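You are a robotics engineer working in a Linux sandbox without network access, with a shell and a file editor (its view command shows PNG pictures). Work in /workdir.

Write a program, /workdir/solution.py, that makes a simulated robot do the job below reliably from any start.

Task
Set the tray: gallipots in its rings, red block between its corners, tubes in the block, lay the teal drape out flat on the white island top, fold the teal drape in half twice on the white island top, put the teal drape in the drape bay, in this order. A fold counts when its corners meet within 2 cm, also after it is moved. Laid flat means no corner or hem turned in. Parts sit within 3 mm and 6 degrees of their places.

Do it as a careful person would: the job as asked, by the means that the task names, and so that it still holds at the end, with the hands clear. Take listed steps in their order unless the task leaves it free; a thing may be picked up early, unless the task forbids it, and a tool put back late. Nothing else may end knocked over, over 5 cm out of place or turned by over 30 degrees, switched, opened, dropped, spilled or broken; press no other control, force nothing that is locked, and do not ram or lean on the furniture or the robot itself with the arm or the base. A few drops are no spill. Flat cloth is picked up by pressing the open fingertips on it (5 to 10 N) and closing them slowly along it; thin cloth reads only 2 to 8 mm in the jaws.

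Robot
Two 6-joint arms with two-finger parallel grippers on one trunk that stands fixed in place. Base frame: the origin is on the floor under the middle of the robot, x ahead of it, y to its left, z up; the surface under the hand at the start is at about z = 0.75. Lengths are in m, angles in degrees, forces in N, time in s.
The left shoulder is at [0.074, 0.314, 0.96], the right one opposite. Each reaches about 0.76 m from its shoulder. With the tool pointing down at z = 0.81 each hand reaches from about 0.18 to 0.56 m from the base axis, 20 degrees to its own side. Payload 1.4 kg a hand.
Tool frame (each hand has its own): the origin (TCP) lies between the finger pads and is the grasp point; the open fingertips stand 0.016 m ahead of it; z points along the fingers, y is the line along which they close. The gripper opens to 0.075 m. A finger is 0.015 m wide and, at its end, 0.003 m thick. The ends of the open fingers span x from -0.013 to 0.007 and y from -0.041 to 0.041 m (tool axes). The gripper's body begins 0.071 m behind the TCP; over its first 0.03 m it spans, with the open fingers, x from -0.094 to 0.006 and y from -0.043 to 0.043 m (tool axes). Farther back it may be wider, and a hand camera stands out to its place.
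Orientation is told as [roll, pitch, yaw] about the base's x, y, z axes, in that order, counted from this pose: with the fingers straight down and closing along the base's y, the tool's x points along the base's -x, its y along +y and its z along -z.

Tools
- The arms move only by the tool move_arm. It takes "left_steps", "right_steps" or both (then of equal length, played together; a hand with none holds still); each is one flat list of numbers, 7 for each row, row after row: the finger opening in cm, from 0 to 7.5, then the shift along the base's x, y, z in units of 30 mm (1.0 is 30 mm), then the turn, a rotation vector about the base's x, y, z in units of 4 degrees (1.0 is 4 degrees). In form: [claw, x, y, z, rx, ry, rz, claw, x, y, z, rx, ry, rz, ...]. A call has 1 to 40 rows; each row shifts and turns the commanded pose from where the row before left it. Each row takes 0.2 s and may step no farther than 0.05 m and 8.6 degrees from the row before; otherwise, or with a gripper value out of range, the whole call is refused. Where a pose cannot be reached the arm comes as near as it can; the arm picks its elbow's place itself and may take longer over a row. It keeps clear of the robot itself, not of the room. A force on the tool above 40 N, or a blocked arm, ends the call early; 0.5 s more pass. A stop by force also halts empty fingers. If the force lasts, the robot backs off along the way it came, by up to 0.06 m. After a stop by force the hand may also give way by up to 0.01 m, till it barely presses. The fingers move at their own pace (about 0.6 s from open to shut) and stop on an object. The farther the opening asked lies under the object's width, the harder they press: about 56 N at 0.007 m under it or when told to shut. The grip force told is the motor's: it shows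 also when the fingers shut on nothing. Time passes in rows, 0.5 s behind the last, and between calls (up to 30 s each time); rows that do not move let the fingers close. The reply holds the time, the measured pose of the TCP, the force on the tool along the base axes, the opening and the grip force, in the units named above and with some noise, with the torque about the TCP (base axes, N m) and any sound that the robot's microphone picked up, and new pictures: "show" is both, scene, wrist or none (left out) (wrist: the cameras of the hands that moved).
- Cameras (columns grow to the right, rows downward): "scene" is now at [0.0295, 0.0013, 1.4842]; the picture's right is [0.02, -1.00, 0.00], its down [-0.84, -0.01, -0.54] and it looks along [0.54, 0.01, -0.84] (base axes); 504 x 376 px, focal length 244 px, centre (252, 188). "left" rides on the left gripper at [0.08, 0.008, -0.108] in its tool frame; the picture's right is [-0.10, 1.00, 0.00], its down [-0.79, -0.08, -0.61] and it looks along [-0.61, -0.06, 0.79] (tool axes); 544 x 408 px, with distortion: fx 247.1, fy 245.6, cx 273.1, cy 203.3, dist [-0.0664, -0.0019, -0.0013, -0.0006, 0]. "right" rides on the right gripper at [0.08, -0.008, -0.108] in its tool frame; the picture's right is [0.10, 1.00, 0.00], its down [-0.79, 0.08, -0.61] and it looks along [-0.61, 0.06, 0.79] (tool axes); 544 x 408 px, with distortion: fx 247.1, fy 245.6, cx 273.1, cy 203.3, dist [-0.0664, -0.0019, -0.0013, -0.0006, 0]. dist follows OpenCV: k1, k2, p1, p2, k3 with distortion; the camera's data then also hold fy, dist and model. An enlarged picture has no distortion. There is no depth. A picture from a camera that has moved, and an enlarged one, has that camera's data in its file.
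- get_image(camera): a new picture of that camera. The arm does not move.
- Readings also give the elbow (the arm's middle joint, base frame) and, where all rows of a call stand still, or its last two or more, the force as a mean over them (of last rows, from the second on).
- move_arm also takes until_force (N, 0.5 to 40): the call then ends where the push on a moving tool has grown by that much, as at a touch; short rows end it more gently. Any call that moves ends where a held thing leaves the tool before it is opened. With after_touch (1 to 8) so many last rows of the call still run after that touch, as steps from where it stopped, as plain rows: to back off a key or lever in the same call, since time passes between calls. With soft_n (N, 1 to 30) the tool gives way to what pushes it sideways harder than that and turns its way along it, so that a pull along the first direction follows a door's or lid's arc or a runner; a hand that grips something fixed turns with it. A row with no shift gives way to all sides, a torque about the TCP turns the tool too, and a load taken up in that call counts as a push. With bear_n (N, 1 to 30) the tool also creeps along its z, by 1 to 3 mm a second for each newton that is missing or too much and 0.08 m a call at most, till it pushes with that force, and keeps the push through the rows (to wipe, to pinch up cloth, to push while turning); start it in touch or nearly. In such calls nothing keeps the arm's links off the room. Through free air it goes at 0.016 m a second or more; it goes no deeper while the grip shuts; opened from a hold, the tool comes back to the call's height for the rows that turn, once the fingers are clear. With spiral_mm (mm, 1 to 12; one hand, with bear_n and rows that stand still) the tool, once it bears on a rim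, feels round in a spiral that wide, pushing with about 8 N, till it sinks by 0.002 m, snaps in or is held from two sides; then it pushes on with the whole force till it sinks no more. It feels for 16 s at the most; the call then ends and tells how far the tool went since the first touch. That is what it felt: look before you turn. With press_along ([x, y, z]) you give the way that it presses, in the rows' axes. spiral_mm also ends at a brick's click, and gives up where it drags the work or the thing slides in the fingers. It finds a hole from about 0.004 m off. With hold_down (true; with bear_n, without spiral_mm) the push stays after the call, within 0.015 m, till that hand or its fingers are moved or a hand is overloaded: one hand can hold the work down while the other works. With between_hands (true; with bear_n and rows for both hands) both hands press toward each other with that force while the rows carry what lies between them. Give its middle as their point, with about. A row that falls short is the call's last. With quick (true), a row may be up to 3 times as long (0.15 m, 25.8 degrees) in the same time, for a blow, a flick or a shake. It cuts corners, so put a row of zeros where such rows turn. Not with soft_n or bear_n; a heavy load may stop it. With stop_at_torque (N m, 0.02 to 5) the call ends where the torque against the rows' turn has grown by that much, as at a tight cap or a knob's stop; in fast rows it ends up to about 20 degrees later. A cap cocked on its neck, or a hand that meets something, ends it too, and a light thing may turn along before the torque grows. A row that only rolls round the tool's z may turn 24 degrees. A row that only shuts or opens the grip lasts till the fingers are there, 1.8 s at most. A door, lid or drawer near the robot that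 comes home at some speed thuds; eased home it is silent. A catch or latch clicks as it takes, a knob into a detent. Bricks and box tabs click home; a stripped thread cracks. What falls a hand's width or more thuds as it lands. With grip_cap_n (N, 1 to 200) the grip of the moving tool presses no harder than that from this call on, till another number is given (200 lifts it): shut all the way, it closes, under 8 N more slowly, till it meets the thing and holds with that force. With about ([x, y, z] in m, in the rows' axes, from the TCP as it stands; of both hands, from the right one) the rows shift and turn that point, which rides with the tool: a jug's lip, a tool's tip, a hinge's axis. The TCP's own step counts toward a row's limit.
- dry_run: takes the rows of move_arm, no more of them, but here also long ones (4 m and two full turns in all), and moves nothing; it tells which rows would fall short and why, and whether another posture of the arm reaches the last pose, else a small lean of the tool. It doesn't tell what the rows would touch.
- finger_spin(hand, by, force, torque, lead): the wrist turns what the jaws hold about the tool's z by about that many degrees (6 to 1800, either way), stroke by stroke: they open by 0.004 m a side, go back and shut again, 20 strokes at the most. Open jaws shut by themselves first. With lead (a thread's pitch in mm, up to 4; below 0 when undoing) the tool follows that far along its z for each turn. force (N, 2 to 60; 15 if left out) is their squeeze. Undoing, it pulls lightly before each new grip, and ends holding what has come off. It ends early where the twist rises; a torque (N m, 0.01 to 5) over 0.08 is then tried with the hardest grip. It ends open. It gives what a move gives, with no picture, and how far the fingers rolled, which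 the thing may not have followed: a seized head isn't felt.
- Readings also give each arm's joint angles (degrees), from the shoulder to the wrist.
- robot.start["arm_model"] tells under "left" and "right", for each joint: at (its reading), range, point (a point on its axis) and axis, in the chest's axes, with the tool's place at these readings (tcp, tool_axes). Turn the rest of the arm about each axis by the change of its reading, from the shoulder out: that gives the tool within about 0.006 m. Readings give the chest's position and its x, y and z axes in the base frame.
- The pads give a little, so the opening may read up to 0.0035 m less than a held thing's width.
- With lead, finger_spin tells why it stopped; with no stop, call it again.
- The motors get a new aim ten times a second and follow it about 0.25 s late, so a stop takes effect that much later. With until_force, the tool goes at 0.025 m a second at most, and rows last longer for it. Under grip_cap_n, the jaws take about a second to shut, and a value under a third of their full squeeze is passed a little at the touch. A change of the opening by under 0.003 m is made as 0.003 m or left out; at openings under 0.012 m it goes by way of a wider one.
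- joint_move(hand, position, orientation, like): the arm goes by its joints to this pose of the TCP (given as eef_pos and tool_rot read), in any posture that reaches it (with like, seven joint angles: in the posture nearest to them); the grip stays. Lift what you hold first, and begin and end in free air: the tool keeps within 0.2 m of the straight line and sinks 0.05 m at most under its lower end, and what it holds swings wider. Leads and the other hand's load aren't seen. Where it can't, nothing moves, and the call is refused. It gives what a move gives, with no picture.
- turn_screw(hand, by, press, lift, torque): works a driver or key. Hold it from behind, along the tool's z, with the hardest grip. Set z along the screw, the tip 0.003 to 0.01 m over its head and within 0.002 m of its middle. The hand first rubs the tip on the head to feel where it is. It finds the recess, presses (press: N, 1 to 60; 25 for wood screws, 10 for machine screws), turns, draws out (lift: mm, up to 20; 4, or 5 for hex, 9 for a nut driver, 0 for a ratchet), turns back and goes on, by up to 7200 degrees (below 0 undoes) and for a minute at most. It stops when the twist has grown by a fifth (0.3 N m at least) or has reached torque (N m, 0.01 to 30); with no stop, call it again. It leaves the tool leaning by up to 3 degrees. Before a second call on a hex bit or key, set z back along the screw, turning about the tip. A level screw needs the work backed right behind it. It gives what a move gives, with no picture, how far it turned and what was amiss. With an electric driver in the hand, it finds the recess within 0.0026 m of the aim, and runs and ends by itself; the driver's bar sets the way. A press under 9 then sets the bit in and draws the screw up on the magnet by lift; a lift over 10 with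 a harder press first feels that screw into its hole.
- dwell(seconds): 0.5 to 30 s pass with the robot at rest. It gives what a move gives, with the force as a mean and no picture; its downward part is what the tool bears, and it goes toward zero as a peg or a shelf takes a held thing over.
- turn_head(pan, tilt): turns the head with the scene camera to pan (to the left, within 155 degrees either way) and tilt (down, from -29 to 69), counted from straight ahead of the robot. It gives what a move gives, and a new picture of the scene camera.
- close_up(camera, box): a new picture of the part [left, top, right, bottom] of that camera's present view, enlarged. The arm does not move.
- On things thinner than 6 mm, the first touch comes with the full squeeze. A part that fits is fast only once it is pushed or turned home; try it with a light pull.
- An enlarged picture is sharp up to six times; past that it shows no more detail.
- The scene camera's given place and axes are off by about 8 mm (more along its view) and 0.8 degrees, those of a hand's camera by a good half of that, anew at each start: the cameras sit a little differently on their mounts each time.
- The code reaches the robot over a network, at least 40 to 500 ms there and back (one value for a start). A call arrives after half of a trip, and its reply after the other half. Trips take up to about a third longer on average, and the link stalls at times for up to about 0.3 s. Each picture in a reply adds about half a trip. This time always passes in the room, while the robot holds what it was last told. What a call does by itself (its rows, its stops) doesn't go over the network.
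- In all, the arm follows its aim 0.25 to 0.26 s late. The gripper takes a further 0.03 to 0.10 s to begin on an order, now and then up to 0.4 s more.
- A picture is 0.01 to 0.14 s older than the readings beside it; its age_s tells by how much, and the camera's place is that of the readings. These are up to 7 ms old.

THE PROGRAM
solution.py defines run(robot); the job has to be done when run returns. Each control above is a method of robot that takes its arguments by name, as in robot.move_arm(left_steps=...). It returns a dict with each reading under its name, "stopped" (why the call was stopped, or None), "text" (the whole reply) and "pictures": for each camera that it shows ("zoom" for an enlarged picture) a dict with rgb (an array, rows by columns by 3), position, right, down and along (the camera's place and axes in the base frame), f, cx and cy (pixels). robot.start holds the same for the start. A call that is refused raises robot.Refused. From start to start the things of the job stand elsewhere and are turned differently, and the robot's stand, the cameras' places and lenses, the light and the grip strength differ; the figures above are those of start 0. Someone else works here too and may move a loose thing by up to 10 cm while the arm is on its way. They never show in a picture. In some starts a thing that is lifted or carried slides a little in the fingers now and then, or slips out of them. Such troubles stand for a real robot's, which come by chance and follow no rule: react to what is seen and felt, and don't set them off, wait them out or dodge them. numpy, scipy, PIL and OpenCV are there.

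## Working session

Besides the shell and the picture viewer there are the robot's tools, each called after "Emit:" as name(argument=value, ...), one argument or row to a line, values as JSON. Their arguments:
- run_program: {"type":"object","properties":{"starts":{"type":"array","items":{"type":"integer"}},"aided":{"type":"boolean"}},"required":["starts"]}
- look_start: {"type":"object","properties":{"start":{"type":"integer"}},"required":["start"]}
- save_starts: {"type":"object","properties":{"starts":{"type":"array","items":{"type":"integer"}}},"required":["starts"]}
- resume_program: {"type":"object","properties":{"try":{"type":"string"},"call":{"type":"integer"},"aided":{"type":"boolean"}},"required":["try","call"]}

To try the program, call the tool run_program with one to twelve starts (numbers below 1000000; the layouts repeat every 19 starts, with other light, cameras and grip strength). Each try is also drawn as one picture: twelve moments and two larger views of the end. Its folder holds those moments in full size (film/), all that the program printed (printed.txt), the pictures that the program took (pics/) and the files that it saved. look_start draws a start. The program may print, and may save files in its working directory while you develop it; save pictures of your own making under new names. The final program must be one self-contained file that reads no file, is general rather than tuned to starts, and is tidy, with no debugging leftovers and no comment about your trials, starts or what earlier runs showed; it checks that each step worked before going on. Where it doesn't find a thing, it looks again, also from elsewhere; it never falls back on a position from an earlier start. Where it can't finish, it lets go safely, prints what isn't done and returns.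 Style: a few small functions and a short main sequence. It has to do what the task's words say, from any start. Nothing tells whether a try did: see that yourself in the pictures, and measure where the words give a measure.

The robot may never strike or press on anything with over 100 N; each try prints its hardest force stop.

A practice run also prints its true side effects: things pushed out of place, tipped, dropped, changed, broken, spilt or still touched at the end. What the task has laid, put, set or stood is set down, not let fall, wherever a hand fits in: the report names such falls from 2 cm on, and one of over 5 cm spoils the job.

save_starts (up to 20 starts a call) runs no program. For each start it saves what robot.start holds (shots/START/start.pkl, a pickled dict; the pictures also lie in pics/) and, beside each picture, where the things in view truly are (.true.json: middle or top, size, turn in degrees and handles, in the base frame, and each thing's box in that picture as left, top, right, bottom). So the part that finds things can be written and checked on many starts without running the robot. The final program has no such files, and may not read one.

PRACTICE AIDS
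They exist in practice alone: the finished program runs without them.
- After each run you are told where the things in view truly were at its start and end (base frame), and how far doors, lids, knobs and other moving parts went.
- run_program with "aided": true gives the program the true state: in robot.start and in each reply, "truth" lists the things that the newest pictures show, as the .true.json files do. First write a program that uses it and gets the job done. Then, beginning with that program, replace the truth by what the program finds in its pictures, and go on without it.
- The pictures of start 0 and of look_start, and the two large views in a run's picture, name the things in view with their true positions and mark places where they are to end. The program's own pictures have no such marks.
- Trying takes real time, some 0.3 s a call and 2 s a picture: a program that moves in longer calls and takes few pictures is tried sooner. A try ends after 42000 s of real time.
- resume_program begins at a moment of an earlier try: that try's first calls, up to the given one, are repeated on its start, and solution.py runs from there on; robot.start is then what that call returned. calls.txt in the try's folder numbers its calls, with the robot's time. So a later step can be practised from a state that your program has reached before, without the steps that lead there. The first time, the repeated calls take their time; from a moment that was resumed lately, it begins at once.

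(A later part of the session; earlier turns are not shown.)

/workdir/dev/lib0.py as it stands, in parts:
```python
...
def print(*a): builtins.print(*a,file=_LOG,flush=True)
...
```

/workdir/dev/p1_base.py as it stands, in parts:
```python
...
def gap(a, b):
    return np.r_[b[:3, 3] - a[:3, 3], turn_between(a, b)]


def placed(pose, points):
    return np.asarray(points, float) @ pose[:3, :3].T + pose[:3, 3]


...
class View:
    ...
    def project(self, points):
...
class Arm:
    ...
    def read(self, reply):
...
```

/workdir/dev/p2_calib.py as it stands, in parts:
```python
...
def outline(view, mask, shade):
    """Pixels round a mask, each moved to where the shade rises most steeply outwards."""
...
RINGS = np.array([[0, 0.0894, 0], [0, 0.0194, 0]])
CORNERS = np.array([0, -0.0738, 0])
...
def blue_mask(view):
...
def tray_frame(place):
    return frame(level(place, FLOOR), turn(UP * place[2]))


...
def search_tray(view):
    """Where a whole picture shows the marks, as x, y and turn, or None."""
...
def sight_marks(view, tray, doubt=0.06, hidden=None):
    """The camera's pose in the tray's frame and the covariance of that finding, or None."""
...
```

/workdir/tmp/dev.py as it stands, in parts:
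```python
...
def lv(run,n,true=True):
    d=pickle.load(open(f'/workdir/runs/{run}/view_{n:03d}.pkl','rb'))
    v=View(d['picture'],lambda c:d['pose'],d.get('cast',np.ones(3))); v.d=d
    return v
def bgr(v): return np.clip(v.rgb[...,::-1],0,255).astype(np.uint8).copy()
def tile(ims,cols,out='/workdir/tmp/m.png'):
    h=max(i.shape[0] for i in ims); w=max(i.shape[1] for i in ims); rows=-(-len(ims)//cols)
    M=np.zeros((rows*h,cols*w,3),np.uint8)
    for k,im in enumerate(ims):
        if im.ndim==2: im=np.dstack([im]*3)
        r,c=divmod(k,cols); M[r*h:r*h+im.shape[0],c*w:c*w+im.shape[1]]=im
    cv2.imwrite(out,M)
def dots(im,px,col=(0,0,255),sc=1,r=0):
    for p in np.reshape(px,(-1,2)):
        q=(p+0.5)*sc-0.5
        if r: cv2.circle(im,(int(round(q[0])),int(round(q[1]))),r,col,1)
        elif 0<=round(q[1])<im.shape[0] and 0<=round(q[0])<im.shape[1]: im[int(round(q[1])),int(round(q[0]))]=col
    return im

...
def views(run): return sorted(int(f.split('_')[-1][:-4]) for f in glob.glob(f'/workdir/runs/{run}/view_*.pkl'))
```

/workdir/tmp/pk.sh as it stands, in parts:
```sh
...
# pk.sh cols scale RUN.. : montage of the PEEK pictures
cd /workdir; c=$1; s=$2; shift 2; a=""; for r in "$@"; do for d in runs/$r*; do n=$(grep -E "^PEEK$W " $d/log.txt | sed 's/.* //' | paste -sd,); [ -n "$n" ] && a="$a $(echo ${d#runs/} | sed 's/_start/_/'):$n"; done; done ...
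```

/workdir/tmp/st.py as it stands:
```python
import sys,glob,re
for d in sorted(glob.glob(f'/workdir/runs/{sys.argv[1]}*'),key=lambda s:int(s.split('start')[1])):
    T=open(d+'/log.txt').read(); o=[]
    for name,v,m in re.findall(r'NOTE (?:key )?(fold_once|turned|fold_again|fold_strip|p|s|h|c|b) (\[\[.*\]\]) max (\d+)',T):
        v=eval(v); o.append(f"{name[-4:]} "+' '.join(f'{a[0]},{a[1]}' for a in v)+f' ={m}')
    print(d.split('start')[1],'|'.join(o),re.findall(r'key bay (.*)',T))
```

```bash
cd /workdir && python3 tmp/st.py 101; for s in 57 58 59 61 62 63 64 66 67 68; do echo -n "$s: "; grep -E "key (felt \[|again)" runs/101_start$s/log.txt | sed 's/NOTE key //' | tr '\n' ' '; echo; done; grep -n -i "stop" runs/101_start59/log.txt | cut -c1-400; cat dev/p2_calib.py
```

```text
57 once -10,-12 7,13 =23|rned -11,7 9,-5 =21|gain -7,-5 4,-9 -12,-9 =17|p -7,-5 3,-9 -13,-10 =17|s -8,-4 2,-9 -14,-9 =17|h -8,-4 2,-10 -15,-8 =17|c -6,-3 4,-6 -17,-5 =21|b -5,-3 4,-6 -17,-6 =21 ['[-102, -101] [113, 128]']
58 once -13,-9 0,9 =32|rned -8,6 7,1 =26|gain -4,-10 -5,-8 -19,-11 =22|p -4,-10 -5,-9 -20,-11 =23|s -5,-9 -6,-8 -21,-8 =23|h -5,-9 -5,-7 -23,-4 =23|c -2,-5 0,-1 -22,1 =22|b -2,-5 0,0 -22,1 =22 ['[-111, -119] [118, 121]']
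59 once -5,-3 8,5 =25|rned -1,2 3,-8 =23|gain 1,-8 2,-10 -6,-10 =12|p 2,-8 2,-10 -7,-10 =13|s 1,-7 2,-9 -8,-9 =13|h 2,-7 2,-9 -8,-9 =13|c 1,-5 2,-6 -10,-7 =13|b 1,-6 2,-7 -10,-8 =13 ['[-98, -114] [129, 113]']
60  []
61 once -25,-19 8,9 =54|rned 2,-2 8,-7 =18|gain 3,-12 -5,-15 -12,-16 =21|p 4,-11 -5,-15 -13,-14 =21|s 2,-12 -8,-13 -15,-12 =21|h 1,-11 -9,-12 -18,-10 =22|c 0,-7 -4,-5 -21,-2 =22|b 0,-8 -4,-5 -21,-2 =22 ['[-103, -114] [123, 124]']
62 once -27,-7 -2,15 =40|rned -4,-1 15,4 =25|gain -1,-6 6,6 5,-1 =13|p -1,-7 3,6 -1,-1 =13|s -1,-7 4,6 0,-1 =13|h -1,-6 5,7 0,0 =14|c -1,-2 4,14 -1,6 =16|b 0,-3 4,14 -3,5 =17 ['[-95, -106] [124, 122]']
63 once -1,-12 5,8 =19|rned -9,0 7,-3 =16 []
64 once -7,-2 1,8 =19|rned -1,6 7,0 =19|gain 0,-2 -2,2 -6,-2 =8|p 0,-2 -2,2 -7,-2 =8|s -1,-3 -2,2 -8,0 =9|h -1,-3 -1,2 -9,1 =10|c 0,2 -3,10 -12,7 =14|b 0,2 -3,10 -13,7 =15 ['[-108, -120] [113, 123]']
65  []
66 once -16,4 -1,7 =24|rned 5,11 4,3 =17|gain 4,3 6,4 4,2 =7|p 3,4 5,6 -1,3 =8|s 3,3 4,5 -1,3 =6|h 3,2 6,7 -2,5 =9|c 0,6 5,17 -3,11 =17|b -1,5 4,16 -4,10 =16 ['[-98, -97] [96, 137]']
67 once 0,-3 -1,7 =14|rned -1,-2 5,2 =15|gain -2,-3 -1,0 -2,0 =5|p -2,-3 0,0 -5,1 =7|s -2,-3 0,0 -4,1 =6|h -1,-3 0,-1 -5,0 =7|c -2,-1 -1,1 -9,0 =10|b -2,0 -1,2 -8,1 =9 ['[-105, -106] [116, 121]']
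68 once 13,-12 0,3 =22|rned -10,-15 2,1 =22|gain -10,-16 11,-1 -1,-4 =26|p -9,-17 11,-2 -3,-6 =25|s -11,-15 11,-3 -4,-5 =25|h -12,-15 11,-3 -4,-4 =26|c -11,-15 11,-2 -5,-5 =25|b -11,-15 11,-2 -5,-5 =25 ['[-93, -124] [140, 116]']
57: felt [0, 0, 0] again [7, 5] felt [0, 0, -3] again [7, 4] 
58: felt [0, 0, 1] again [-2, 4] felt [0, 0, -1] again [5, 1] felt [0, 0, 5] again [-10, 5] felt [0, 0, 0] again [8, 6] 
59: felt [0, 0, -2] again [-3, 6] felt [0, 0, -6] again [9, 3] 
61: felt [0, 0, 7] again [-25, 1] felt [0, 0, -10] again [11, 4] 
62: felt [0, 0, 1] again [1, 3] felt [0, 0, 1] again [-2, -3] felt [0, 0, -4] again None felt [0, 0, -11] again [-3, -5] 
63: 
64: felt [0, 0, -3] again [-1, 4] felt [0, 0, 4] again [5, 0] felt [0, 0, -2] again [2, 0] felt [0, 0, 5] again [-6, -3] 
66: felt [0, 0, 1] again [1, -2] felt [0, 0, 0] again [6, 1] felt [0, 0, 1] again [-2, -1] felt [0, 0, -10] again [-3, -3] 
67: felt [0, 0, -5] again [-1, 1] felt [0, 0, 4] again [-3, -1] 
68: felt [0, 0, 1] again [-3, 7] felt [0, 0, -1] again [7, 0] felt [0, 0, 1] again [-6, 2] felt [0, 0, -8] again [-6, -9] 
223:#165 move_arm t=315.5 | l n=13 at [ 0.4066 -0.1964  0.7934] err [-45.2  11.   -3.4][ 4.  -4.9 11.  -5.2  3.8  1.9] F[-0.7  0.2  0.8] w=0.0748 g=0.1  stops so far: 1, the hardest at 40 N stopped in row 12 (left hand): the force on the tool passed its limit at 40 N (the readings are from after the stop); the commanded pose is now the measured one
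225:#166 move_arm t=318.4 | l n=11 at [ 0.3599 -0.1891  0.8589] err [-2.1  1.7 -4.4][ 0.   0.1  0.6 -0.2 -0.3  0.1] F[ 0.9  2.2 -3.7] w=0.0748 g=0.1  stops so far: 1, the hardest at 40 N
226:#167 move_arm t=325.3 | l n=31 at [0.1689 0.5293 0.9417] err [-1.1 -0.7  1.6][-0.2 -0.7  0.3 -0.1 -0.1 -0.2] F[2.9 2.7 1.2] w=0.0748 g=0.0  stops so far: 1, the hardest at 40 N
227:#168 move_arm t=326.1 | r n=1 at [ 0.4181 -0.2694  0.806 ] err [-0.7 -1.2 -6.6][-0.2  1.   0.3 -0.9 -0.  -0.6] F[ 2.4 -2.6 -0.2] w=0.0025 g=60.0  stops so far: 1, the hardest at 40 N
228:#169 turn_head t=327.2 {'pan': -6, 'tilt': 58} stops so far: 1, the hardest at 40 N
232:#171 move_arm t=334.1 | l n=30 at [ 0.378  -0.1229  0.8363] err [-1.8  0.6 -5.1][ 0.1  0.5  0.2 -0.3 -0.2  0. ] F[ 0.7 -1.5  0. ] w=0.0748 g=0.1  stops so far: 1, the hardest at 40 N
233:#172 move_arm t=335.1 | l n=2 at [ 0.3797 -0.1224  0.8004] err [ 0.  1. -3.][ 0.   0.4 -0.1 -0.   0.2 -0. ] F[-2.8  3.9  2.5] w=0.0748 g=0.0  stops so far: 1, the hardest at 40 N
235:#173 move_arm t=337.2 | l n=7 at [ 0.3796 -0.1241  0.7911] err [-0.2 -0.6 -0.3][-0.1 -0.  -0.   0.  -0.5  0.2] F[-2.3  3.5  7.2] w=0.0745 g=0.0  stops so far: 1, the hardest at 40 N
238:#175 move_arm t=340.8 | l n=11 at [ 0.4538 -0.2028  0.7985] err [-0.6  1.2  2.1][ 0.1 -0.5  0.5 -0.   0.4 -0. ] F[-3.2  3.8  2.6] w=0.0748 g=0.0  stops so far: 1, the hardest at 40 N
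241:#177 move_arm t=343.2 | l n=8 at [ 0.4411 -0.142   0.7923] err [-0.6 -8.8  0.8][ 0.2  0.7 -0.4 -2.1 -1.1  0.4] F[ 1.  -3.5 -1.2] w=0.0748 g=0.1  stops so far: 1, the hardest at 40 N
244:#179 move_arm t=345.6 | l n=8 at [ 0.423  -0.1345  0.7741] err [ 3.1 -4.   6.1][-0.1 -0.3 -0.7  0.2 -0.2  0.3] F[0.5 2.2 3.1] w=0.0025 g=60.1  stops so far: 1, the hardest at 40 N
251:#182 move_arm t=351.0 | l n=22 at [ 0.3019 -0.1103  0.9114] err [ 4.5 -5.5  2.1][-0.1  0.5 -1.  -0.6 -0.  -0.5] F[ 0.  -0.5  0.8] w=0.0025 g=60.2 | r n=22 at [ 0.2852 -0.2652  0.9041] err [ 2.4  5.  -5.2][ 0.4  0.1  1.3 -2.4 -1.2  0.3] F[0.2 0.9 2. ] w=0.0025 g=59.8  stops so far: 1, the hardest at 40 N
256:#185 move_arm t=352.7 | l n=4 at [ 0.3446 -0.1048  0.8723] err [  2.  -11.3   6. ][ 0.5 -0.6  0.1 -2.4 -0.5  0.2] F[ 0.1 -2.5  0.9] w=0.0025 g=59.7 | r n=4 at [ 0.3386 -0.261   0.8613] err [ 2.3  3.9 -4.5][-0.2  0.6  0.7 -1.7 -1.6 -0.4] F[-3.6  3.8 -0.4] w=0.0025 g=60.0  stops so far: 1, the hardest at 40 N
261:#188 move_arm t=354.5 | l n=3 at [ 0.3867 -0.1088  0.84  ] err [ 3.7 -4.5  2.9][ 0.1  0.  -0.6 -0.7  0.  -0.3] F[-6.8  6.5 -0.2] w=0.0025 g=60.0 | r n=3 at [ 0.3743 -0.2662  0.8347] err [ 2.4  2.8 -2.4][-0.2 -0.1  0.9 -1.9 -1.2 -0.3] F[-2.8  1.5 -0.1] w=0.0025 g=60.0  stops so far: 1, the hardest at 40 N
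266:#191 move_arm t=356.7 | l n=6 at [ 0.4054 -0.1096  0.7848] err [ 2.7 -3.6  2.1][ 0.1 -0.1 -0.3 -0.7  0.1  0.1] F[-5.4  3.   0. ] w=0.0025 g=59.6 | r n=6 at [ 0.3955 -0.2677  0.7848] err [-1.5  4.2  4.2][ 0.  -0.4  0.1  0.7 -1.4  0.1] F[-4.4  2.8  1.1] w=0.0025 g=60.3  stops so far: 1, the hardest at 40 N
268:#192 move_arm t=357.6 | l n=1 at [ 0.4075 -0.1107  0.7838] err [ 2.1 -1.1  1.2][-0.1  0.  -0.2 -0.2 -0.1  0. ] F[-0.1  0.2  1. ] w=0.0025 g=60.2  stops so far: 1, the hardest at 40 N
269:#193 move_arm t=359.6 | l n=7 at [ 0.4066 -0.1109  0.7722] err [ 1.3 -1.3  1.6][ 0.1  0.4 -1.2  0.7  0.2 -0.3] F[-1.3  0.3  5.6] w=0.0025 g=59.8  stops so far: 1, the hardest at 40 N
270:#194 move_arm t=360.6 | l n=2 at [ 0.4061 -0.1103  0.7799] err [ 0.8 -0.7 -4.8][-0.1  1.3 -1.4  0.5 -0.4 -0.2] F[ 2.2 -3.2 -1.6] w=0.0025 g=60.1  stops so far: 1, the hardest at 40 N
277:#196 move_arm t=361.5 | r n=1 at [ 0.397  -0.2668  0.7793] err [ 1.4  1.1 -1.2][-0.1  0.2 -0.1 -0.3 -0.6 -0.1] F[0.6 1.  1.2] w=0.0025 g=60.2  stops so far: 1, the hardest at 40 N
278:#197 move_arm t=363.7 | r n=7 at [ 0.3951 -0.2656  0.7732] err [-0.4  2.3  4.9][ 0.3 -0.3 -0.5  1.1 -0.2  0.3] F[2.8 0.4 6.9] w=0.0025 g=60.7  stops so far: 1, the hardest at 40 N
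279:#198 move_arm t=364.6 | r n=1 at [ 0.3952 -0.2666  0.7752] err [-0.3  1.3 -5.2][ 0.   0.7  0.1 -0.7 -0.4  0.3] F[ 5.8  0.1 -1.7] w=0.0025 g=60.4  stops so far: 1, the hardest at 40 N
280:#199 move_arm t=366.7 | r n=7 at [ 0.3951 -0.2672  0.7685] err [-0.5  0.7  0.1][-0.1  0.   0.1  0.1 -0.3 -0.2] F[-1.8  1.1  6.6] w=0.0025 g=59.8  stops so far: 1, the hardest at 40 N
281:#200 move_arm t=367.7 | r n=2 at [ 0.3991 -0.2667  0.7838] err [ 3.4  1.2 -1.1][ 0.   0.2 -0.4 -0.5 -0.4  0.3] F[-0.3  1.3 -1.5] w=0.0025 g=59.6  stops so far: 1, the hardest at 40 N
287:#202 move_arm t=368.9 | l n=2 at [ 0.421  -0.1122  0.7821] err [ 0.9 -5.1 -0.5][-0.   0.3 -0.3 -0.9 -1.   0. ] F[-1.  -2.3 -1.2] w=0.0025 g=60.1 | r n=2 at [ 0.4161 -0.2722  0.7813] err [1.  4.7 0. ][ 0.2  0.3 -0.3  0.2 -1.2 -0.1] F[ 5.9  1.6 -0.8] w=0.0025 g=60.0  stops so far: 1, the hardest at 40 N
288:#203 move_arm t=369.8 | l n=1 at [ 0.4207 -0.1139  0.7839] err [ 0.5 -7.1  1.3][ 0.2  0.1 -0.3 -1.2 -0.9  0.1] F[ 4.9 -7.4 -1.3] w=0.0025 g=60.2 | r n=1 at [ 0.4137 -0.2734  0.782 ] err [-1.4  3.8  0.8][ 0.2 -0.2  0.4 -0.1 -0.8  0.2] F[ 2.8  2.1 -0.4] w=0.0025 g=60.0  stops so far: 1, the hardest at 40 N
289:#204 move_arm t=370.6 | l n=1 at [ 0.4199 -0.1127  0.7841] err [-0.3 -5.9  1.4][ 0.2 -0.4  0.7 -1.6 -0.8 -0.1] F[-5.3  1.2 -1.2] w=0.0025 g=60.2 | r n=1 at [ 0.4144 -0.2734  0.7817] err [-0.7  3.8  0.6][ 0.1  0.2 -0.1  0.4 -1.  -0.2] F[-5.   3.3  1.2] w=0.0025 g=60.2  stops so far: 1, the hardest at 40 N
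293:#206 move_arm t=376.7 | l n=2 at [ 0.4178 -0.0992  0.7821] err [-2.4  7.5 -0.2][-0.4 -0.4  0.6  1.2 -0.  -0.1] F[-0.1 -0.6 -1.4] w=0.0403 g=0.1 | r n=2 at [ 0.4151 -0.2817  0.7789] err [-0.1 -4.4 -2.2][-0.4  0.7 -0.7  0.5  0.8 -0.1] F[-3.   0.3  0.2] w=0.0395 g=0.1  stops so far: 1, the hardest at 40 N
294:#207 move_arm t=379.9 | l n=10 at [ 0.4395 -0.0937  0.8495] err [-4.8  8.9 -4.4][-0.1  0.3 -0.2  2.4  0.6  0.2] F[ 7.2 -5.9  0.7] w=0.0403 g=0.1 | r n=10 at [ 0.4426 -0.2881  0.8529] err [ 0.6 -3.2 -1.5][-0.  -0.2  0.4 -0.7  1.   0.2] F[ 5.1 -1.3 -0.2] w=0.0395 g=0.1  stops so far: 1, the hardest at 40 N
295:#208 move_arm t=385.4 | r n=24 at [ 0.1685 -0.5364  0.9391] err [-1.3 -6.3 -1.2][-0.7  0.2 -0.1 -1.1  0.3 -0.1] F[ 3.3 -4.3  1.8] w=0.0395 g=0.0  stops so far: 1, the hardest at 40 N
296:#209 move_arm t=391.8 | l n=29 at [0.1626 0.531  0.9409] err [-7.   1.1  1.2][-1.6  0.9 -1.   1.6 -0.2 -0.9] F[ 1.2 -0.5 -0.3] w=0.0403 g=0.1  stops so far: 1, the hardest at 40 N
297:#210 turn_head t=393.1 {'pan': -6, 'tilt': 58} stops so far: 1, the hardest at 40 N
304:#212 turn_head t=394.4 {'pan': -6, 'tilt': 58} stops so far: 1, the hardest at 40 N
306:#214 move_arm t=398.2 | r n=15 at [ 0.3016 -0.1177  0.8039] err [-1.5 -0.6 -4. ][-0.1  0.7  0.2 -0.4 -0.3 -0.1] F[ 0.7 -0.5  2.2] w=0.0745 g=0.1  stops so far: 1, the hardest at 40 N
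307:#215 move_arm t=399.2 | r n=2 at [ 0.3033 -0.1167  0.7785] err [ 0.1  0.3 -1.5][-0.   0.3 -0.1 -0.2 -0.1 -0. ] F[-1.1 -1.4  2.2] w=0.0745 g=0.0  stops so far: 1, the hardest at 40 N
308:#216 move_arm t=401.2 | r n=7 at [ 0.3021 -0.1195  0.7647] err [-1.1 -2.4 -3.2][0.1 0.6 0.  0.1 0.7 0.5] F[ 0.1 -0.2 10.6] w=0.0745 g=0.1  stops so far: 1, the hardest at 40 N
309:#217 move_arm t=402.7 | r n=4 at [ 0.3026 -0.1231  0.8107] err [ 0.6 -3.2 -1.1][-0.5 -0.1  0.5 -0.4  0.2 -0.2] F[-0.9  0.  -1.7] w=0.0745 g=0.2  stops so far: 1, the hardest at 40 N
310:#218 move_arm t=403.5 | r n=1 at [ 0.3001 -0.1421  0.8066] err [ 1.1 -0.4 -1.5][-0.1  0.2  0.1 -0.3  0.2  0.3] F[ 2.6  2.1 -0.5] w=0.0745 g=0.1  stops so far: 1, the hardest at 40 N
311:#219 move_arm t=404.5 | r n=2 at [ 0.2999 -0.1413  0.7787] err [ 0.9  0.3 -1.4][ 0.1  0.1  0.1 -0.6  0.2 -0.1] F[1.7 0.7 1.1] w=0.0745 g=0.1  stops so far: 1, the hardest at 40 N
312:#220 move_arm t=406.5 | r n=7 at [ 0.3023 -0.1412  0.7672] err [ 3.3  0.5 -0.9][-0.1  0.1 -0.1 -0.6  0.3  0.4] F[ 0.2 -1.1 10.5] w=0.0745 g=0.1  stops so far: 1, the hardest at 40 N
313:#221 move_arm t=407.9 | r n=4 at [ 0.304  -0.1417  0.8106] err [ 1.4 -0.5 -1.3][-0.2  0.1  0.2 -0.6 -0.  -0.3] F[-0.1 -0.3 -2.4] w=0.0745 g=0.0  stops so far: 1, the hardest at 40 N
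314:#222 move_arm t=408.7 | r n=1 at [ 0.2987 -0.1666  0.8068] err [ 2.5 -0.  -1.3][-0.2  0.3 -0.1 -0.5  0.  -0.2] F[ 3.4  2.5 -0.2] w=0.0745 g=0.1  stops so far: 1, the hardest at 40 N
315:#223 move_arm t=409.7 | r n=2 at [ 0.2985 -0.1653  0.7795] err [ 2.3  1.2 -0.6][ 0.   0.3 -0.4 -0.2  0.   0. ] F[ 1.1 -0.8  1.9] w=0.0745 g=0.1  stops so far: 1, the hardest at 40 N
316:#224 move_arm t=411.7 | r n=7 at [ 0.2999 -0.1671  0.7668] err [ 3.7 -0.5 -1.4][-0.2  0.1  0.1 -1.   0.3 -0. ] F[-0.8  0.5  9.6] w=0.0745 g=0.1  stops so far: 1, the hardest at 40 N
317:#225 move_arm t=413.2 | r n=4 at [ 0.3015 -0.1674  0.8109] err [ 1.4 -0.4 -1. ][-0.2  0.   0.2 -0.5 -0.1 -0.2] F[-0.3  1.  -2.3] w=0.0745 g=0.0  stops so far: 1, the hardest at 40 N
318:#226 move_arm t=414.4 | r n=3 at [ 0.2872 -0.237   0.8066] err [ 1.4 -1.6 -1.4][-0.   0.1  0.1 -0.4  0.7  0.4] F[ 3.2  1.9 -1. ] w=0.0745 g=0.1  stops so far: 1, the hardest at 40 N
319:#227 move_arm t=415.4 | r n=2 at [ 0.2867 -0.237   0.7785] err [ 0.9 -1.5 -1.5][-0.3  0.4 -0.2 -0.2  0.1 -0.3] F[0.3 1.  1.1] w=0.0745 g=0.1  stops so far: 1, the hardest at 40 N
320:#228 move_arm t=417.4 | r n=7 at [ 0.2875 -0.236   0.7673] err [ 1.6 -0.7 -0.7][ 0.   0.3 -0.3  0.   0.3  0.1] F[0.3 0.  9.7] w=0.0745 g=0.0  stops so far: 1, the hardest at 40 N
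321:#229 move_arm t=418.9 | r n=4 at [ 0.2879 -0.2362  0.8119] err [ 2.  -0.3 -0. ][-0.2 -0.1  0.  -0.4  0.1  0.2] F[-0.5 -0.8 -1.4] w=0.0745 g=0.1  stops so far: 1, the hardest at 40 N
322:#230 move_arm t=421.8 | r n=11 at [ 0.1664 -0.5328  0.9388] err [-3.5 -2.7 -1.3][-0.4 -0.1  0.3 -0.6  0.7 -0.5] F[ 0.5  0.4 -0.6] w=0.0745 g=0.1  stops so far: 1, the hardest at 40 N
323:#231 turn_head t=422.9 {'pan': -6, 'tilt': 58} stops so far: 1, the hardest at 40 N
327:#233 move_arm t=426.3 | r n=13 at [ 0.3771 -0.1793  0.8107] err [1.6 3.9 2.6][ 0.4 -0.3 -0.4  0.1 -0.2  0.4] F[-2.8 -2.3  0.8] w=0.0118 g=0.0  stops so far: 1, the hardest at 40 N
328:#234 move_arm t=427.3 | r n=2 at [ 0.3756 -0.1826  0.7809] err [0.  0.7 0.9][ 0.2 -0.1 -0.   0.1  0.3  0.4] F[-4.3 -1.8  2.8] w=0.0118 g=0.0  stops so far: 1, the hardest at 40 N
329:#235 move_arm t=429.4 | r n=7 at [ 0.3745 -0.1837  0.7653] err [-1.  -0.4 -2.7][ 0.   0.3  0.3 -0.5  0.2  0.3] F[0.2 0.9 4.2] w=0.0118 g=0.1  stops so far: 1, the hardest at 40 N
330:#236 move_arm t=435.5 | r n=27 at [ 0.5636 -0.178   0.7686] err [-1.3 -0.6  2.3][-0.1 -0.1 -0.3  0.9  0.   0.6] F[-1.2 -0.1  4.2] w=0.0118 g=0.1  stops so far: 1, the hardest at 40 N
331:#237 move_arm t=437.0 | r n=4 at [ 0.5604 -0.1778  0.8115] err [-3.   0.3 -2. ][ 0.1 -0.4  1.3 -0.6  0.1  0.3] F[-4.2 -1.  -1.6] w=0.0118 g=0.0  stops so far: 1, the hardest at 40 N
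332:#238 move_arm t=441.0 | r n=17 at [ 0.1717 -0.5317  0.939 ] err [ 1.6 -1.7 -1.2][ 0.4  0.   0.1 -0.7  0.6  0.6] F[ 2.7 -2.2  1.1] w=0.0118 g=0.1  stops so far: 1, the hardest at 40 N
333:#239 turn_head t=442.1 {'pan': -6, 'tilt': 58} stops so far: 1, the hardest at 40 N
337:#241 move_arm t=448.5 | l n=27 at [ 0.4647 -0.0596  0.8265] err [-7.6  8.8 -3.1][-0.2 -1.1  2.4  0.7 -0.4  0.7] F[-3.5  5.2 -0.1] w=0.0644 g=0.0  stops so far: 1, the hardest at 40 N
339:#243 move_arm t=450.1 | l n=4 at [ 0.4941 -0.0619  0.7737] err [-0.7  6.  -0.1][-0.4 -0.6  0.9  0.3  0.   0.2] F[ 0.1 -1.2  2.8] w=0.0644 g=0.1  stops so far: 1, the hardest at 40 N
340:#244 move_arm t=452.3 | l n=7 at [ 0.4892 -0.0609  0.7578] err [-5.7  7.1 -3.9][-0.2 -0.3  0.5  1.8  0.1 -0.2] F[-8.   6.6 15.6] w=0.0641 g=0.1  stops so far: 1, the hardest at 40 N
341:#245 move_arm t=453.6 | l n=3 at [ 0.4917 -0.0657  0.7698] err [-4.8  3.5 -4. ][-0.  -0.3  1.2 -0.1 -0.2  0.2] F[-1.2  1.1 -2.7] w=0.0644 g=0.0  stops so far: 1, the hardest at 40 N
342:#246 move_arm t=455.7 | l n=7 at [ 0.4943 -0.0658  0.7603] err [-2.3  3.4 -1.5][ 0.1 -0.2  0.3  0.9  0.7 -0.2] F[-2.5  1.6 14.9] w=0.0641 g=0.1  stops so far: 1, the hardest at 40 N
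343:#247 move_arm t=456.9 | l n=3 at [ 0.4954 -0.0678  0.7774] err [-1.4  1.5  3.5][-0.1 -0.8  0.5  0.3 -0.   0.1] F[ 3.4 -2.5 -2.8] w=0.0644 g=0.1  stops so far: 1, the hardest at 40 N
344:#248 move_arm t=458.9 | l n=7 at [ 0.4956 -0.0666  0.7605] err [-1.2  2.7 -1.3][ 0.   0.  -0.2  1.   0.5 -0.2] F[-4.4  3.8 12.4] w=0.0641 g=0.0  stops so far: 1, the hardest at 40 N
345:#249 move_arm t=466.4 | l n=7 at [ 0.497  -0.0634  0.7612] err [ 1.6  2.8 -1. ][-0.2 -0.4  1.4 -1.8  0.3 -0.1] F[ 1.2 -0.4  7.9] w=0.0022 g=60.0  stops so far: 1, the hardest at 40 N
347:#250 move_arm t=467.7 | l n=3 at [ 0.4918 -0.0639  0.7729] err [-3.7  2.4 -0.9][ 0.  -0.5  0.9  0.1 -0.1  0. ] F[ 0.  -0.3 -2.6] w=0.0022 g=60.1  stops so far: 1, the hardest at 40 N
351:#252 move_arm t=475.2 | l n=33 at [0.435  0.233  0.7828] err [-1.3 -0.5  0.2][ 0.2  0.2 -0.5  1.   0.3 -0.1] F[ 4.2 -1.  -1.5] w=0.0022 g=59.9  stops so far: 1, the hardest at 40 N
358:#255 move_arm t=477.3 | l n=3 at [0.4334 0.2348 0.7823] err [-2.8  1.3 -0.2][-0.1  0.1 -0.2  1.   0.2 -0.2] F[ 2.2 -0.2 -1.1] w=0.0602 g=0.1  stops so far: 1, the hardest at 40 N
359:#256 move_arm t=478.9 | l n=5 at [0.4326 0.2377 0.8786] err [-0.6  2.7  4. ][-0.4 -0.3 -0.7  1.3  0.1 -0.3] F[ 0.4 -1.5 -1.6] w=0.0602 g=0.2  stops so far: 1, the hardest at 40 N
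360:#257 move_arm t=483.8 | l n=21 at [0.167  0.5302 0.9389] err [-2.9  0.2 -1.1][-0.4  0.3  0.1  0.2  0.2 -0.6] F[3.1 3.  1.4] w=0.0602 g=0.1  stops so far: 1, the hardest at 40 N
361:#258 turn_head t=484.9 {'pan': -6, 'tilt': 58} stops so far: 1, the hardest at 40 N
366:#260 turn_head t=486.2 {'pan': -6, 'tilt': 58} stops so far: 1, the hardest at 40 N

# ---------------------------------------------------------------- outlines and shapes

def colours(view, blur=0.7):
    return cv2.split(cv2.GaussianBlur(view.rgb, (0, 0), blur))


def grown(mask, pixels):
    return cv2.dilate(mask.astype(np.uint8), np.ones((3, 3)), iterations=int(pixels)) > 0


def blobs(mask, least=10):
    """The connected parts of a mask, largest first."""
    count, labels, stats, _ = cv2.connectedComponentsWithStats(mask.astype(np.uint8))
    areas = stats[1:, cv2.CC_STAT_AREA]
    return [labels == index + 1 for index in np.argsort(-areas)[:40] if areas[index] >= least]


def pixels_of(mask):
    return np.argwhere(mask)[:, ::-1]


def outline(view, mask, shade):
    """Pixels round a mask, each moved to where the shade rises most steeply outwards."""
    contours = cv2.findContours(mask.astype(np.uint8), cv2.RETR_LIST, cv2.CHAIN_APPROX_NONE)[0]
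    pixels = np.vstack([contour[:, 0] for contour in contours if len(contour) > 10] + [np.zeros((0, 2), int)])
    if not len(pixels):
        return pixels
    pixels = pixels[::1 + len(pixels) // 1500]
    soft = cv2.GaussianBlur(mask.astype(np.float32), (0, 0), 1.2)
    slope = np.stack([cv2.Sobel(soft, -1, 1, 0), cv2.Sobel(soft, -1, 0, 1)], axis=-1)
    out = -unit(slope[pixels[:, 1], pixels[:, 0]] + 1e-6)
    steps = np.arange(-2.5, 4.1, 0.25)
    profile = sample(shade, pixels[:, None] + out[:, None] * steps[:, None])
    rise = profile[:, 4:] - profile[:, :-4]
    best, top = rise.argmax(1), rise.max(1)
    weight = np.maximum(rise - 0.6 * top[:, None], 0) * (np.abs(np.arange(rise.shape[1]) - best[:, None]) < 7)
    pixels = pixels + out * (weight @ steps[2:-2] / (weight.sum(1) + 1e-9))[:, None]
    return pixels[(top > 6) & (best > 0) & (best < rise.shape[1] - 1) & view.shows(pixels)]


def box_distance(x, y, half_x, half_y):
    dx, dy = np.abs(x) - half_x, np.abs(y) - half_y
    return np.hypot(np.maximum(dx, 0), np.maximum(dy, 0)) + np.minimum(np.maximum(dx, dy), 0)


def robust_fit(misses, start, sizes, scales):
    """Least squares that heeds outliers less and less."""
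    for scale in scales:
        fit = least_squares(misses, start, loss="cauchy", f_scale=scale, x_scale=sizes, max_nfev=30)
        start = fit.x
    return fit


# ---------------------------------------------------------------- the tray's blue marks

# The tray's frame lies on its floor, in the middle of the row of marks, x towards the drape bay.
RINGS = np.array([[0, 0.0894, 0], [0, 0.0194, 0]])
CORNERS = np.array([0, -0.0738, 0])
MARK_HEIGHT = 0.006
BAY = np.array([0.186, 0, 0])
BAY_HALF = 0.12
TRAY_RIM = np.array([[-0.057, 0.13, 0.016], [-0.057, -0.13, 0.016], [0.313, -0.13, 0.016], [0.313, 0.13, 0.016]])


def marks_distance(points):
    """Distance of tray points from the rings and corners, which both widen towards their tops."""
    x, y, z = points.T
    flare = 0.0016 * np.maximum(0, 2 * z / MARK_HEIGHT - 1)
    radius = np.minimum(*[np.hypot(x, y - ring[1]) for ring in RINGS])
    x, y = np.abs(x) - 0.0199, np.abs(y - CORNERS[1]) - 0.0341
    wall, leg = (0.0031 - flare) / 2, 0.00665
    return np.minimum.reduce([np.maximum(radius - 0.0249, 0.0208 + flare - radius),
                              box_distance(x + wall, y + leg, wall, leg), box_distance(x + leg, y + wall, leg, wall)])


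def marks_misses(camera, rays):
    """How far rays from a camera, posed in the tray's frame, are from grazing the marks."""
    rays = rays @ camera[:3, :3].T
    return np.min([marks_distance(meet_level(camera[:3, 3], rays, z)) for z in np.linspace(0, MARK_HEIGHT, 5)], axis=0)


def blue_mask(view):
    red, green, blue = colours(view)
    blueness = (blue - red) / (blue + red + 8)
    sure = (blueness > 0.28) & (blue > green * 1.15) & (blue - red > 20)
    maybe = ((blueness > 0.17) & (blue > green * 1.05)) | (red < 22)
    return cv2.morphologyEx((maybe & grown(sure, max(3, view.lens[0, 0] / 60))).astype(np.uint8),
                            cv2.MORPH_CLOSE, np.ones((3, 3))) > 0


def tray_frame(place):
    return frame(level(place, FLOOR), turn(UP * place[2]))


def grid_of(xs, ys, z):
    return np.stack([*np.meshgrid(xs, ys, indexing="ij"), np.full((len(xs), len(ys)), z)], axis=-1)


def search_tray(view):
    """Where a whole picture shows the marks, as x, y and turn, or None."""
    red, _, blue = colours(view, 0.5)
    grid = grid_of(np.arange(0.1, 0.75, 0.002), np.arange(-0.5, 0.65, 0.002), FLOOR + MARK_HEIGHT / 2)
    blueness = view.sample(np.clip((blue - red) / (blue + red + 30), 0, 0.3), grid)
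    patch = grid_of(np.arange(-35, 36) * 0.002, np.arange(-70, 71) * 0.002, 0.0)
    best = (0.45, None)
    for yaw in np.radians(np.arange(-30, 31, 3)):
        marks = marks_distance(patch.reshape(-1, 3) @ turn(UP * yaw)).reshape(patch.shape[:2]) < 0.0005
        match = cv2.matchTemplate(blueness, cv2.GaussianBlur(marks.astype(np.float32), (0, 0), 1.3),
                                  cv2.TM_CCOEFF_NORMED)
        row, column = np.unravel_index(match.argmax(), match.shape)
        if match.max() > best[0]:
            best = (match.max(), np.r_[grid[row + 35, column + 70, :2], yaw])
    return best[1]


def sight_marks(view, tray, doubt=0.06, hidden=None):
    """The camera's pose in the tray's frame and the covariance of that finding, or None."""
    pixels = outline(view, blue_mask(view), view.rgb[..., 0] * 0.8 + view.rgb[..., 1] * 0.2)
    if hidden is not None:
        pixels = pixels[~hidden[tuple(np.round(pixels).astype(int).T[::-1])]]
    guess, rays = np.linalg.inv(tray) @ view.pose, view.local_rays(pixels)
    points = meet_level(guess[:3, 3], rays @ guess[:3, :3].T, 0.003)
    near = marks_distance(points) < doubt + 0.005
    rays, points = rays[near], points[near][::1 + near.sum() // 100]
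    if len(rays) < 120:
        return None

    def camera(twist):
        return frame(twist[:3], turn(twist[3:])) @ guess

    def misses(twist, skip, stiffness):
        pose = camera(twist)
        return np.r_[marks_misses(pose, rays[::skip]) * guess[2, 3] / pose[2, 3], twist[2:] * [4, 1, 1, 1] * stiffness]

    def mismatch(twist):
        return np.clip(marks_distance(points @ turn(twist[3:]).T + twist[:3]), 0, 0.006).sum()
    shifts, starts = np.arange(-doubt, doubt + 1e-6, 0.005), []
    for start in sorted((np.array([x, y, 0, 0, 0, yaw * doubt]) for x in shifts for y in shifts for yaw in (-1.2, 0, 1.2)),
                        key=mismatch):
        if len(starts) < 3 and all(np.linalg.norm((start - other)[:2]) > 0.012 for other in starts):
            starts.append(start)
    sizes = [0.002] * 3 + [0.02] * 3
    rough = min((robust_fit(lambda twist: misses(twist, 4, 0.002 / doubt), start, sizes, [0.006, 0.002])
                 for start in starts), key=lambda fit: fit.cost)
    fit = robust_fit(lambda twist: misses(twist, 1, 0.0003 / doubt), rough.x, sizes, [0.001, 0.0004])
    blur = max(0.0007, 0.8 * np.linalg.norm(guess[:3, 3]) / view.lens[0, 0])
    if np.percentile(np.abs(fit.fun), 70) > blur or np.linalg.norm(fit.x[3:]) > 0.17 or abs(fit.x[2]) > 0.03:
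        return None
    return camera(fit.x), np.linalg.inv(fit.jac.T @ fit.jac + 1e-9 * np.eye(6)) * 0.0008 ** 2


def sight_fingertips(view, arm):
    """Rays to the two open fingertips in the camera's axes, or None."""
    shade, tips = cv2.GaussianBlur(view.rgb.max(2), (0, 0), 0.7), []
    for column, row in view.project(placed(arm.pose, FINGERTIPS)).astype(int):
        part = cv2.resize(shade[row - 35:row + 45, column - 30:column + 30], None, fx=4, fy=4,
                          interpolation=cv2.INTER_CUBIC)
        dark, bright = np.percentile(part[-40:], 15), np.median(part[:60])
        finger = [blob for blob in blobs(part < dark + 0.4 * (bright - dark)) if blob[-1].any()]
        if bright < 2 * dark or not finger:
            return None
        columns, rows = pixels_of(finger[0]).T
        tips.append([column - 30.4 + columns[rows < rows.min() + 8].mean() / 4, row - 35.4 + rows.min() / 4])
    return unit(view.local_rays(tips))


FINGERTIPS = np.array([[0.003, 0.0392, 0.0155], [0.003, -0.0392, 0.0155]])
ARM_DOUBT = np.r_[np.radians([0.6, 0.6, 0.8, 3, 3, 3]), [0.005] * 3, np.radians([0.45] * 3)]
HEAD_DOUBT = np.r_[0.006, 0.006, 0.012, np.radians([0.8] * 3)]
SIGHT_DOUBT = np.r_[[0.001] * 3, np.radians([0.2] * 3)]


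def calibrate(rig, place, sightings, fingertips):
    """Finds the tray's place and the errors of arms and cameras that agree with all sightings."""
    owners = {rig.left: slice(3, 15), rig.right: slice(15, 27), None: slice(27, 33)}
    doubts = np.r_[ARM_DOUBT, ARM_DOUBT, HEAD_DOUBT]
    weights = [np.linalg.cholesky(np.linalg.inv(spread + np.diag(SIGHT_DOUBT ** 2))).T for *_, spread in sightings]

    def misses(values):
        found = [values[3:] / doubts]
        for (arm, view, camera, _), weight in zip(sightings, weights):
            twist = np.linalg.inv(tray_frame(values)) @ view.correct(view.told, values[owners[arm]])
            found.append(weight @ gap(np.eye(4), twist @ np.linalg.inv(camera)))
        for arm, on_tool, rays in fingertips:
            mount = values[owners[arm]][6:]
            expected = placed(np.linalg.inv(shifted(on_tool, mount[:3], mount[3:])), FINGERTIPS)
            found.append(np.ravel(unit(expected) - rays) / 0.003)
        return np.concatenate(found)
    values = least_squares(misses, np.r_[place, np.zeros(30)], loss="soft_l1", f_scale=2, x_scale=0.01).x
    for arm in rig.arms:
        arm.offsets, arm.mount = np.split(values[owners[arm]], 2)
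    rig.head_errors = values[owners[None]]
    rig.scene.refresh()
    return tray_frame(values)


def rest_pose(arm):
    side = np.sign(arm.points[0, 1])
    return hand_pose([0.17, side * 0.53, 0.94], side * 50)


def viewing_pose(point, yaw, lean, distance):
    """A hand pose from which the camera sees the point above the fingertips."""
    pose = hand_pose(point, yaw, lean)
    eye, sight = np.array([0.08, 0, -0.108]), unit(np.array([-0.22, 0, 0.97]))
    return shifted(pose, -pose[:3, :3] @ (eye + sight * distance))


def head_views(rig):
    """Whole pictures from the head, first towards the middle of the work and then round about."""
    for pan, tilt in ((-6, 58), (-30, 55), (20, 55), (0, 45)):
        rig.scene = rig.view(rig.call("turn_head", pan=pan, tilt=tilt)["pictures"]["scene"])
        yield rig.scene


def get_bearings(rig):
    """Finds the tray, and learns from its marks how the cameras and the hands really stand."""
    rig.travel({arm: rest_pose(arm) for arm in rig.arms})
    place = next((place for place in map(search_tray, head_views(rig)) if place is not None), None)
    if place is None:
        raise Failed("the tray's marks were not found")
    tray, sightings, fingertips = tray_frame(place), [], []
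    view = rig.zoom(placed(tray, [[-0.04, 0.14, 0], [0.04, -0.14, 0]]))
    seen = sight_marks(view, tray, 0.015)
    if not seen:
        raise Failed("the tray's marks were not made out")
    sightings.append((None, view, *seen))
    for arm in rig.arms:
        wanted, middle = len(sightings) + 4, arm.bearing(tray[:3, 3]) * 0.7
        for yaw, lean, distance in ((-40, 10, 0.24), (0, 0, 0.18), (40, 15, 0.22), (0, 28, 0.2),
                                    (-20, 20, 0.26), (20, 10, 0.26)):
            poses = (viewing_pose(placed(tray, [0, -0.002 * more, 0]), middle + yaw, lean + more, distance)
                     for more in range(0, 36, 4))
            pose = next((pose for pose in poses if arm.reaches(pose)), None)
            if pose is None:
                continue
            rig.travel({arm: pose})
            view = rig.look(arm)
            seen, tips = sight_marks(view, tray), sight_fingertips(view, arm)
            if seen:
                sightings.append((arm, view, *seen))
            if tips is not None:
                fingertips.append((arm, np.linalg.inv(arm.told) @ view.told, tips))
            if len(sightings) == wanted:
                break
        if len(sightings) < wanted - 2:
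            raise Failed(f"the {arm.side} hand's camera did not find the tray's marks")
        rig.travel({arm: rest_pose(arm)})
    return calibrate(rig, place, sightings, fingertips)
```

```bash
cd /workdir && cat tmp/dev.py tmp/vm.py | head -60; grep -n "get_image" runs/101_start60/log.txt | cut -c1-100
```

```text
import sys,glob,pickle,numpy as np,cv2
np.set_printoptions(precision=4,suppress=True,linewidth=200)
src=''.join(open(f).read() for f in sorted(glob.glob('/workdir/dev/p[0-9]_*.py')))
exec(compile(src,'sol','exec'),globals())
def lv(run,n,true=True):
    d=pickle.load(open(f'/workdir/runs/{run}/view_{n:03d}.pkl','rb'))
    v=View(d['picture'],lambda c:d['pose'],d.get('cast',np.ones(3))); v.d=d
    return v
def bgr(v): return np.clip(v.rgb[...,::-1],0,255).astype(np.uint8).copy()
def tile(ims,cols,out='/workdir/tmp/m.png'):
    h=max(i.shape[0] for i in ims); w=max(i.shape[1] for i in ims); rows=-(-len(ims)//cols)
    M=np.zeros((rows*h,cols*w,3),np.uint8)
    for k,im in enumerate(ims):
        if im.ndim==2: im=np.dstack([im]*3)
        r,c=divmod(k,cols); M[r*h:r*h+im.shape[0],c*w:c*w+im.shape[1]]=im
    cv2.imwrite(out,M)
def dots(im,px,col=(0,0,255),sc=1,r=0):
    for p in np.reshape(px,(-1,2)):
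        q=(p+0.5)*sc-0.5
        if r: cv2.circle(im,(int(round(q[0])),int(round(q[1]))),r,col,1)
        elif 0<=round(q[1])<im.shape[0] and 0<=round(q[0])<im.shape[1]: im[int(round(q[1])),int(round(q[0]))]=col
    return im

def mkarm(d):
    d=dict(obstacles=np.zeros((0,4)))|d
    a=Arm.__new__(Arm); a.__dict__.update(d); return a
def arm_of(v): return mkarm(v.d['state'][0 if v.d['side']=='left' else 1])
def views(run): return sorted(int(f.split('_')[-1][:-4]) for f in glob.glob(f'/workdir/runs/{run}/view_*.pkl'))
# vm.py cols scale run:n run:n ... (n may be 'z' for all scene zooms after call 24, 'last')
exec(open('/workdir/tmp/dev.py').read())
cols,sc=int(sys.argv[1]),float(sys.argv[2]); ims=[]
for a in sys.argv[3:]:
    run,ns=a.split(':'); run=glob.glob(f'/workdir/runs/{run.replace("_","_start")}')[0].split('/')[-1]
    for n in ns.split(','):
        V=views(run)
        if n=='z': L=[k for k in V if k>24 and lv(run,k).d['side'] is None and lv(run,k).lens[0,0]>300]
        elif n=='w': L=[k for k in V if k>24 and lv(run,k).d['side']]
        elif n[0]=='-': L=[V[int(n)]]
        else: L=[int(n)]
        for k in L:
            im=cv2.resize(bgr(lv(run,k)),None,fx=sc,fy=sc,interpolation=cv2.INTER_AREA); cv2.putText(im,f'{a.split(":")[0]}#{k}',(3,12),0,0.42,(0,0,255)); ims.append(im)
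tile(ims,cols)
6:#5 get_image t=None {'camera': 'left'} taken
8:#7 get_image t=None {'camera': 'left'} taken
10:#9 get_image t=None {'camera': 'left'} taken
12:#11 get_image t=None {'camera': 'left'} taken
15:#14 get_image t=None {'camera': 'right'} taken
17:#16 get_image t=None {'camera': 'right'} taken
19:#18 get_image t=None {'camera': 'right'} taken
21:#20 get_image t=None {'camera': 'right'} taken
23:#22 get_image t=None {'camera': 'right'} taken
25:#24 get_image t=None {'camera': 'right'} taken
```

```bash
cd /workdir && cat > tmp/c1.py <<'PY'
exec(open('/workdir/tmp/dev.py').read())
def log(*a): pass
run=sys.argv[1]
place=search_tray(lv(run,2)); tray=tray_frame(place); print(place); ims=[]
for n in views(run):
    if n<4 or n>26: continue
    v=lv(run,n)
    if v.d['side']!='right': continue
    s=sight_marks(v,tray); im=bgr(v)
    px=outline(v, blue_mask(v), v.rgb[..., 0] * 0.8 + v.rgb[..., 1] * 0.2)
    dots(im,px); dots(im,v.project(placed(tray,[*RINGS,CORNERS])),(0,255,0),r=4); ims.append(im)
    print(n,len(px),None if s is None else (gap(np.eye(4),s[0]@np.linalg.inv(np.linalg.inv(tray)@v.pose))*([1000]*3+[57.3]*3)).round(1),v.d['cast'])
tile(ims,3)
PY
python3 tmp/c1.py 101_start60
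```

```text
[0.334 0.252 0.   ]
14 629 None [1.0097 1.0027 0.9886]
16 498 [ -3.9   1.7 -29.8  -4.9   3.1   0.3] [1.0097 1.0027 0.9886]
18 446 None [1.0097 1.0027 0.9886]
20 550 None [1.0097 1.0027 0.9886]
22 578 None [1.0097 1.0027 0.9886]
24 505 None [1.0097 1.0027 0.9886]
```

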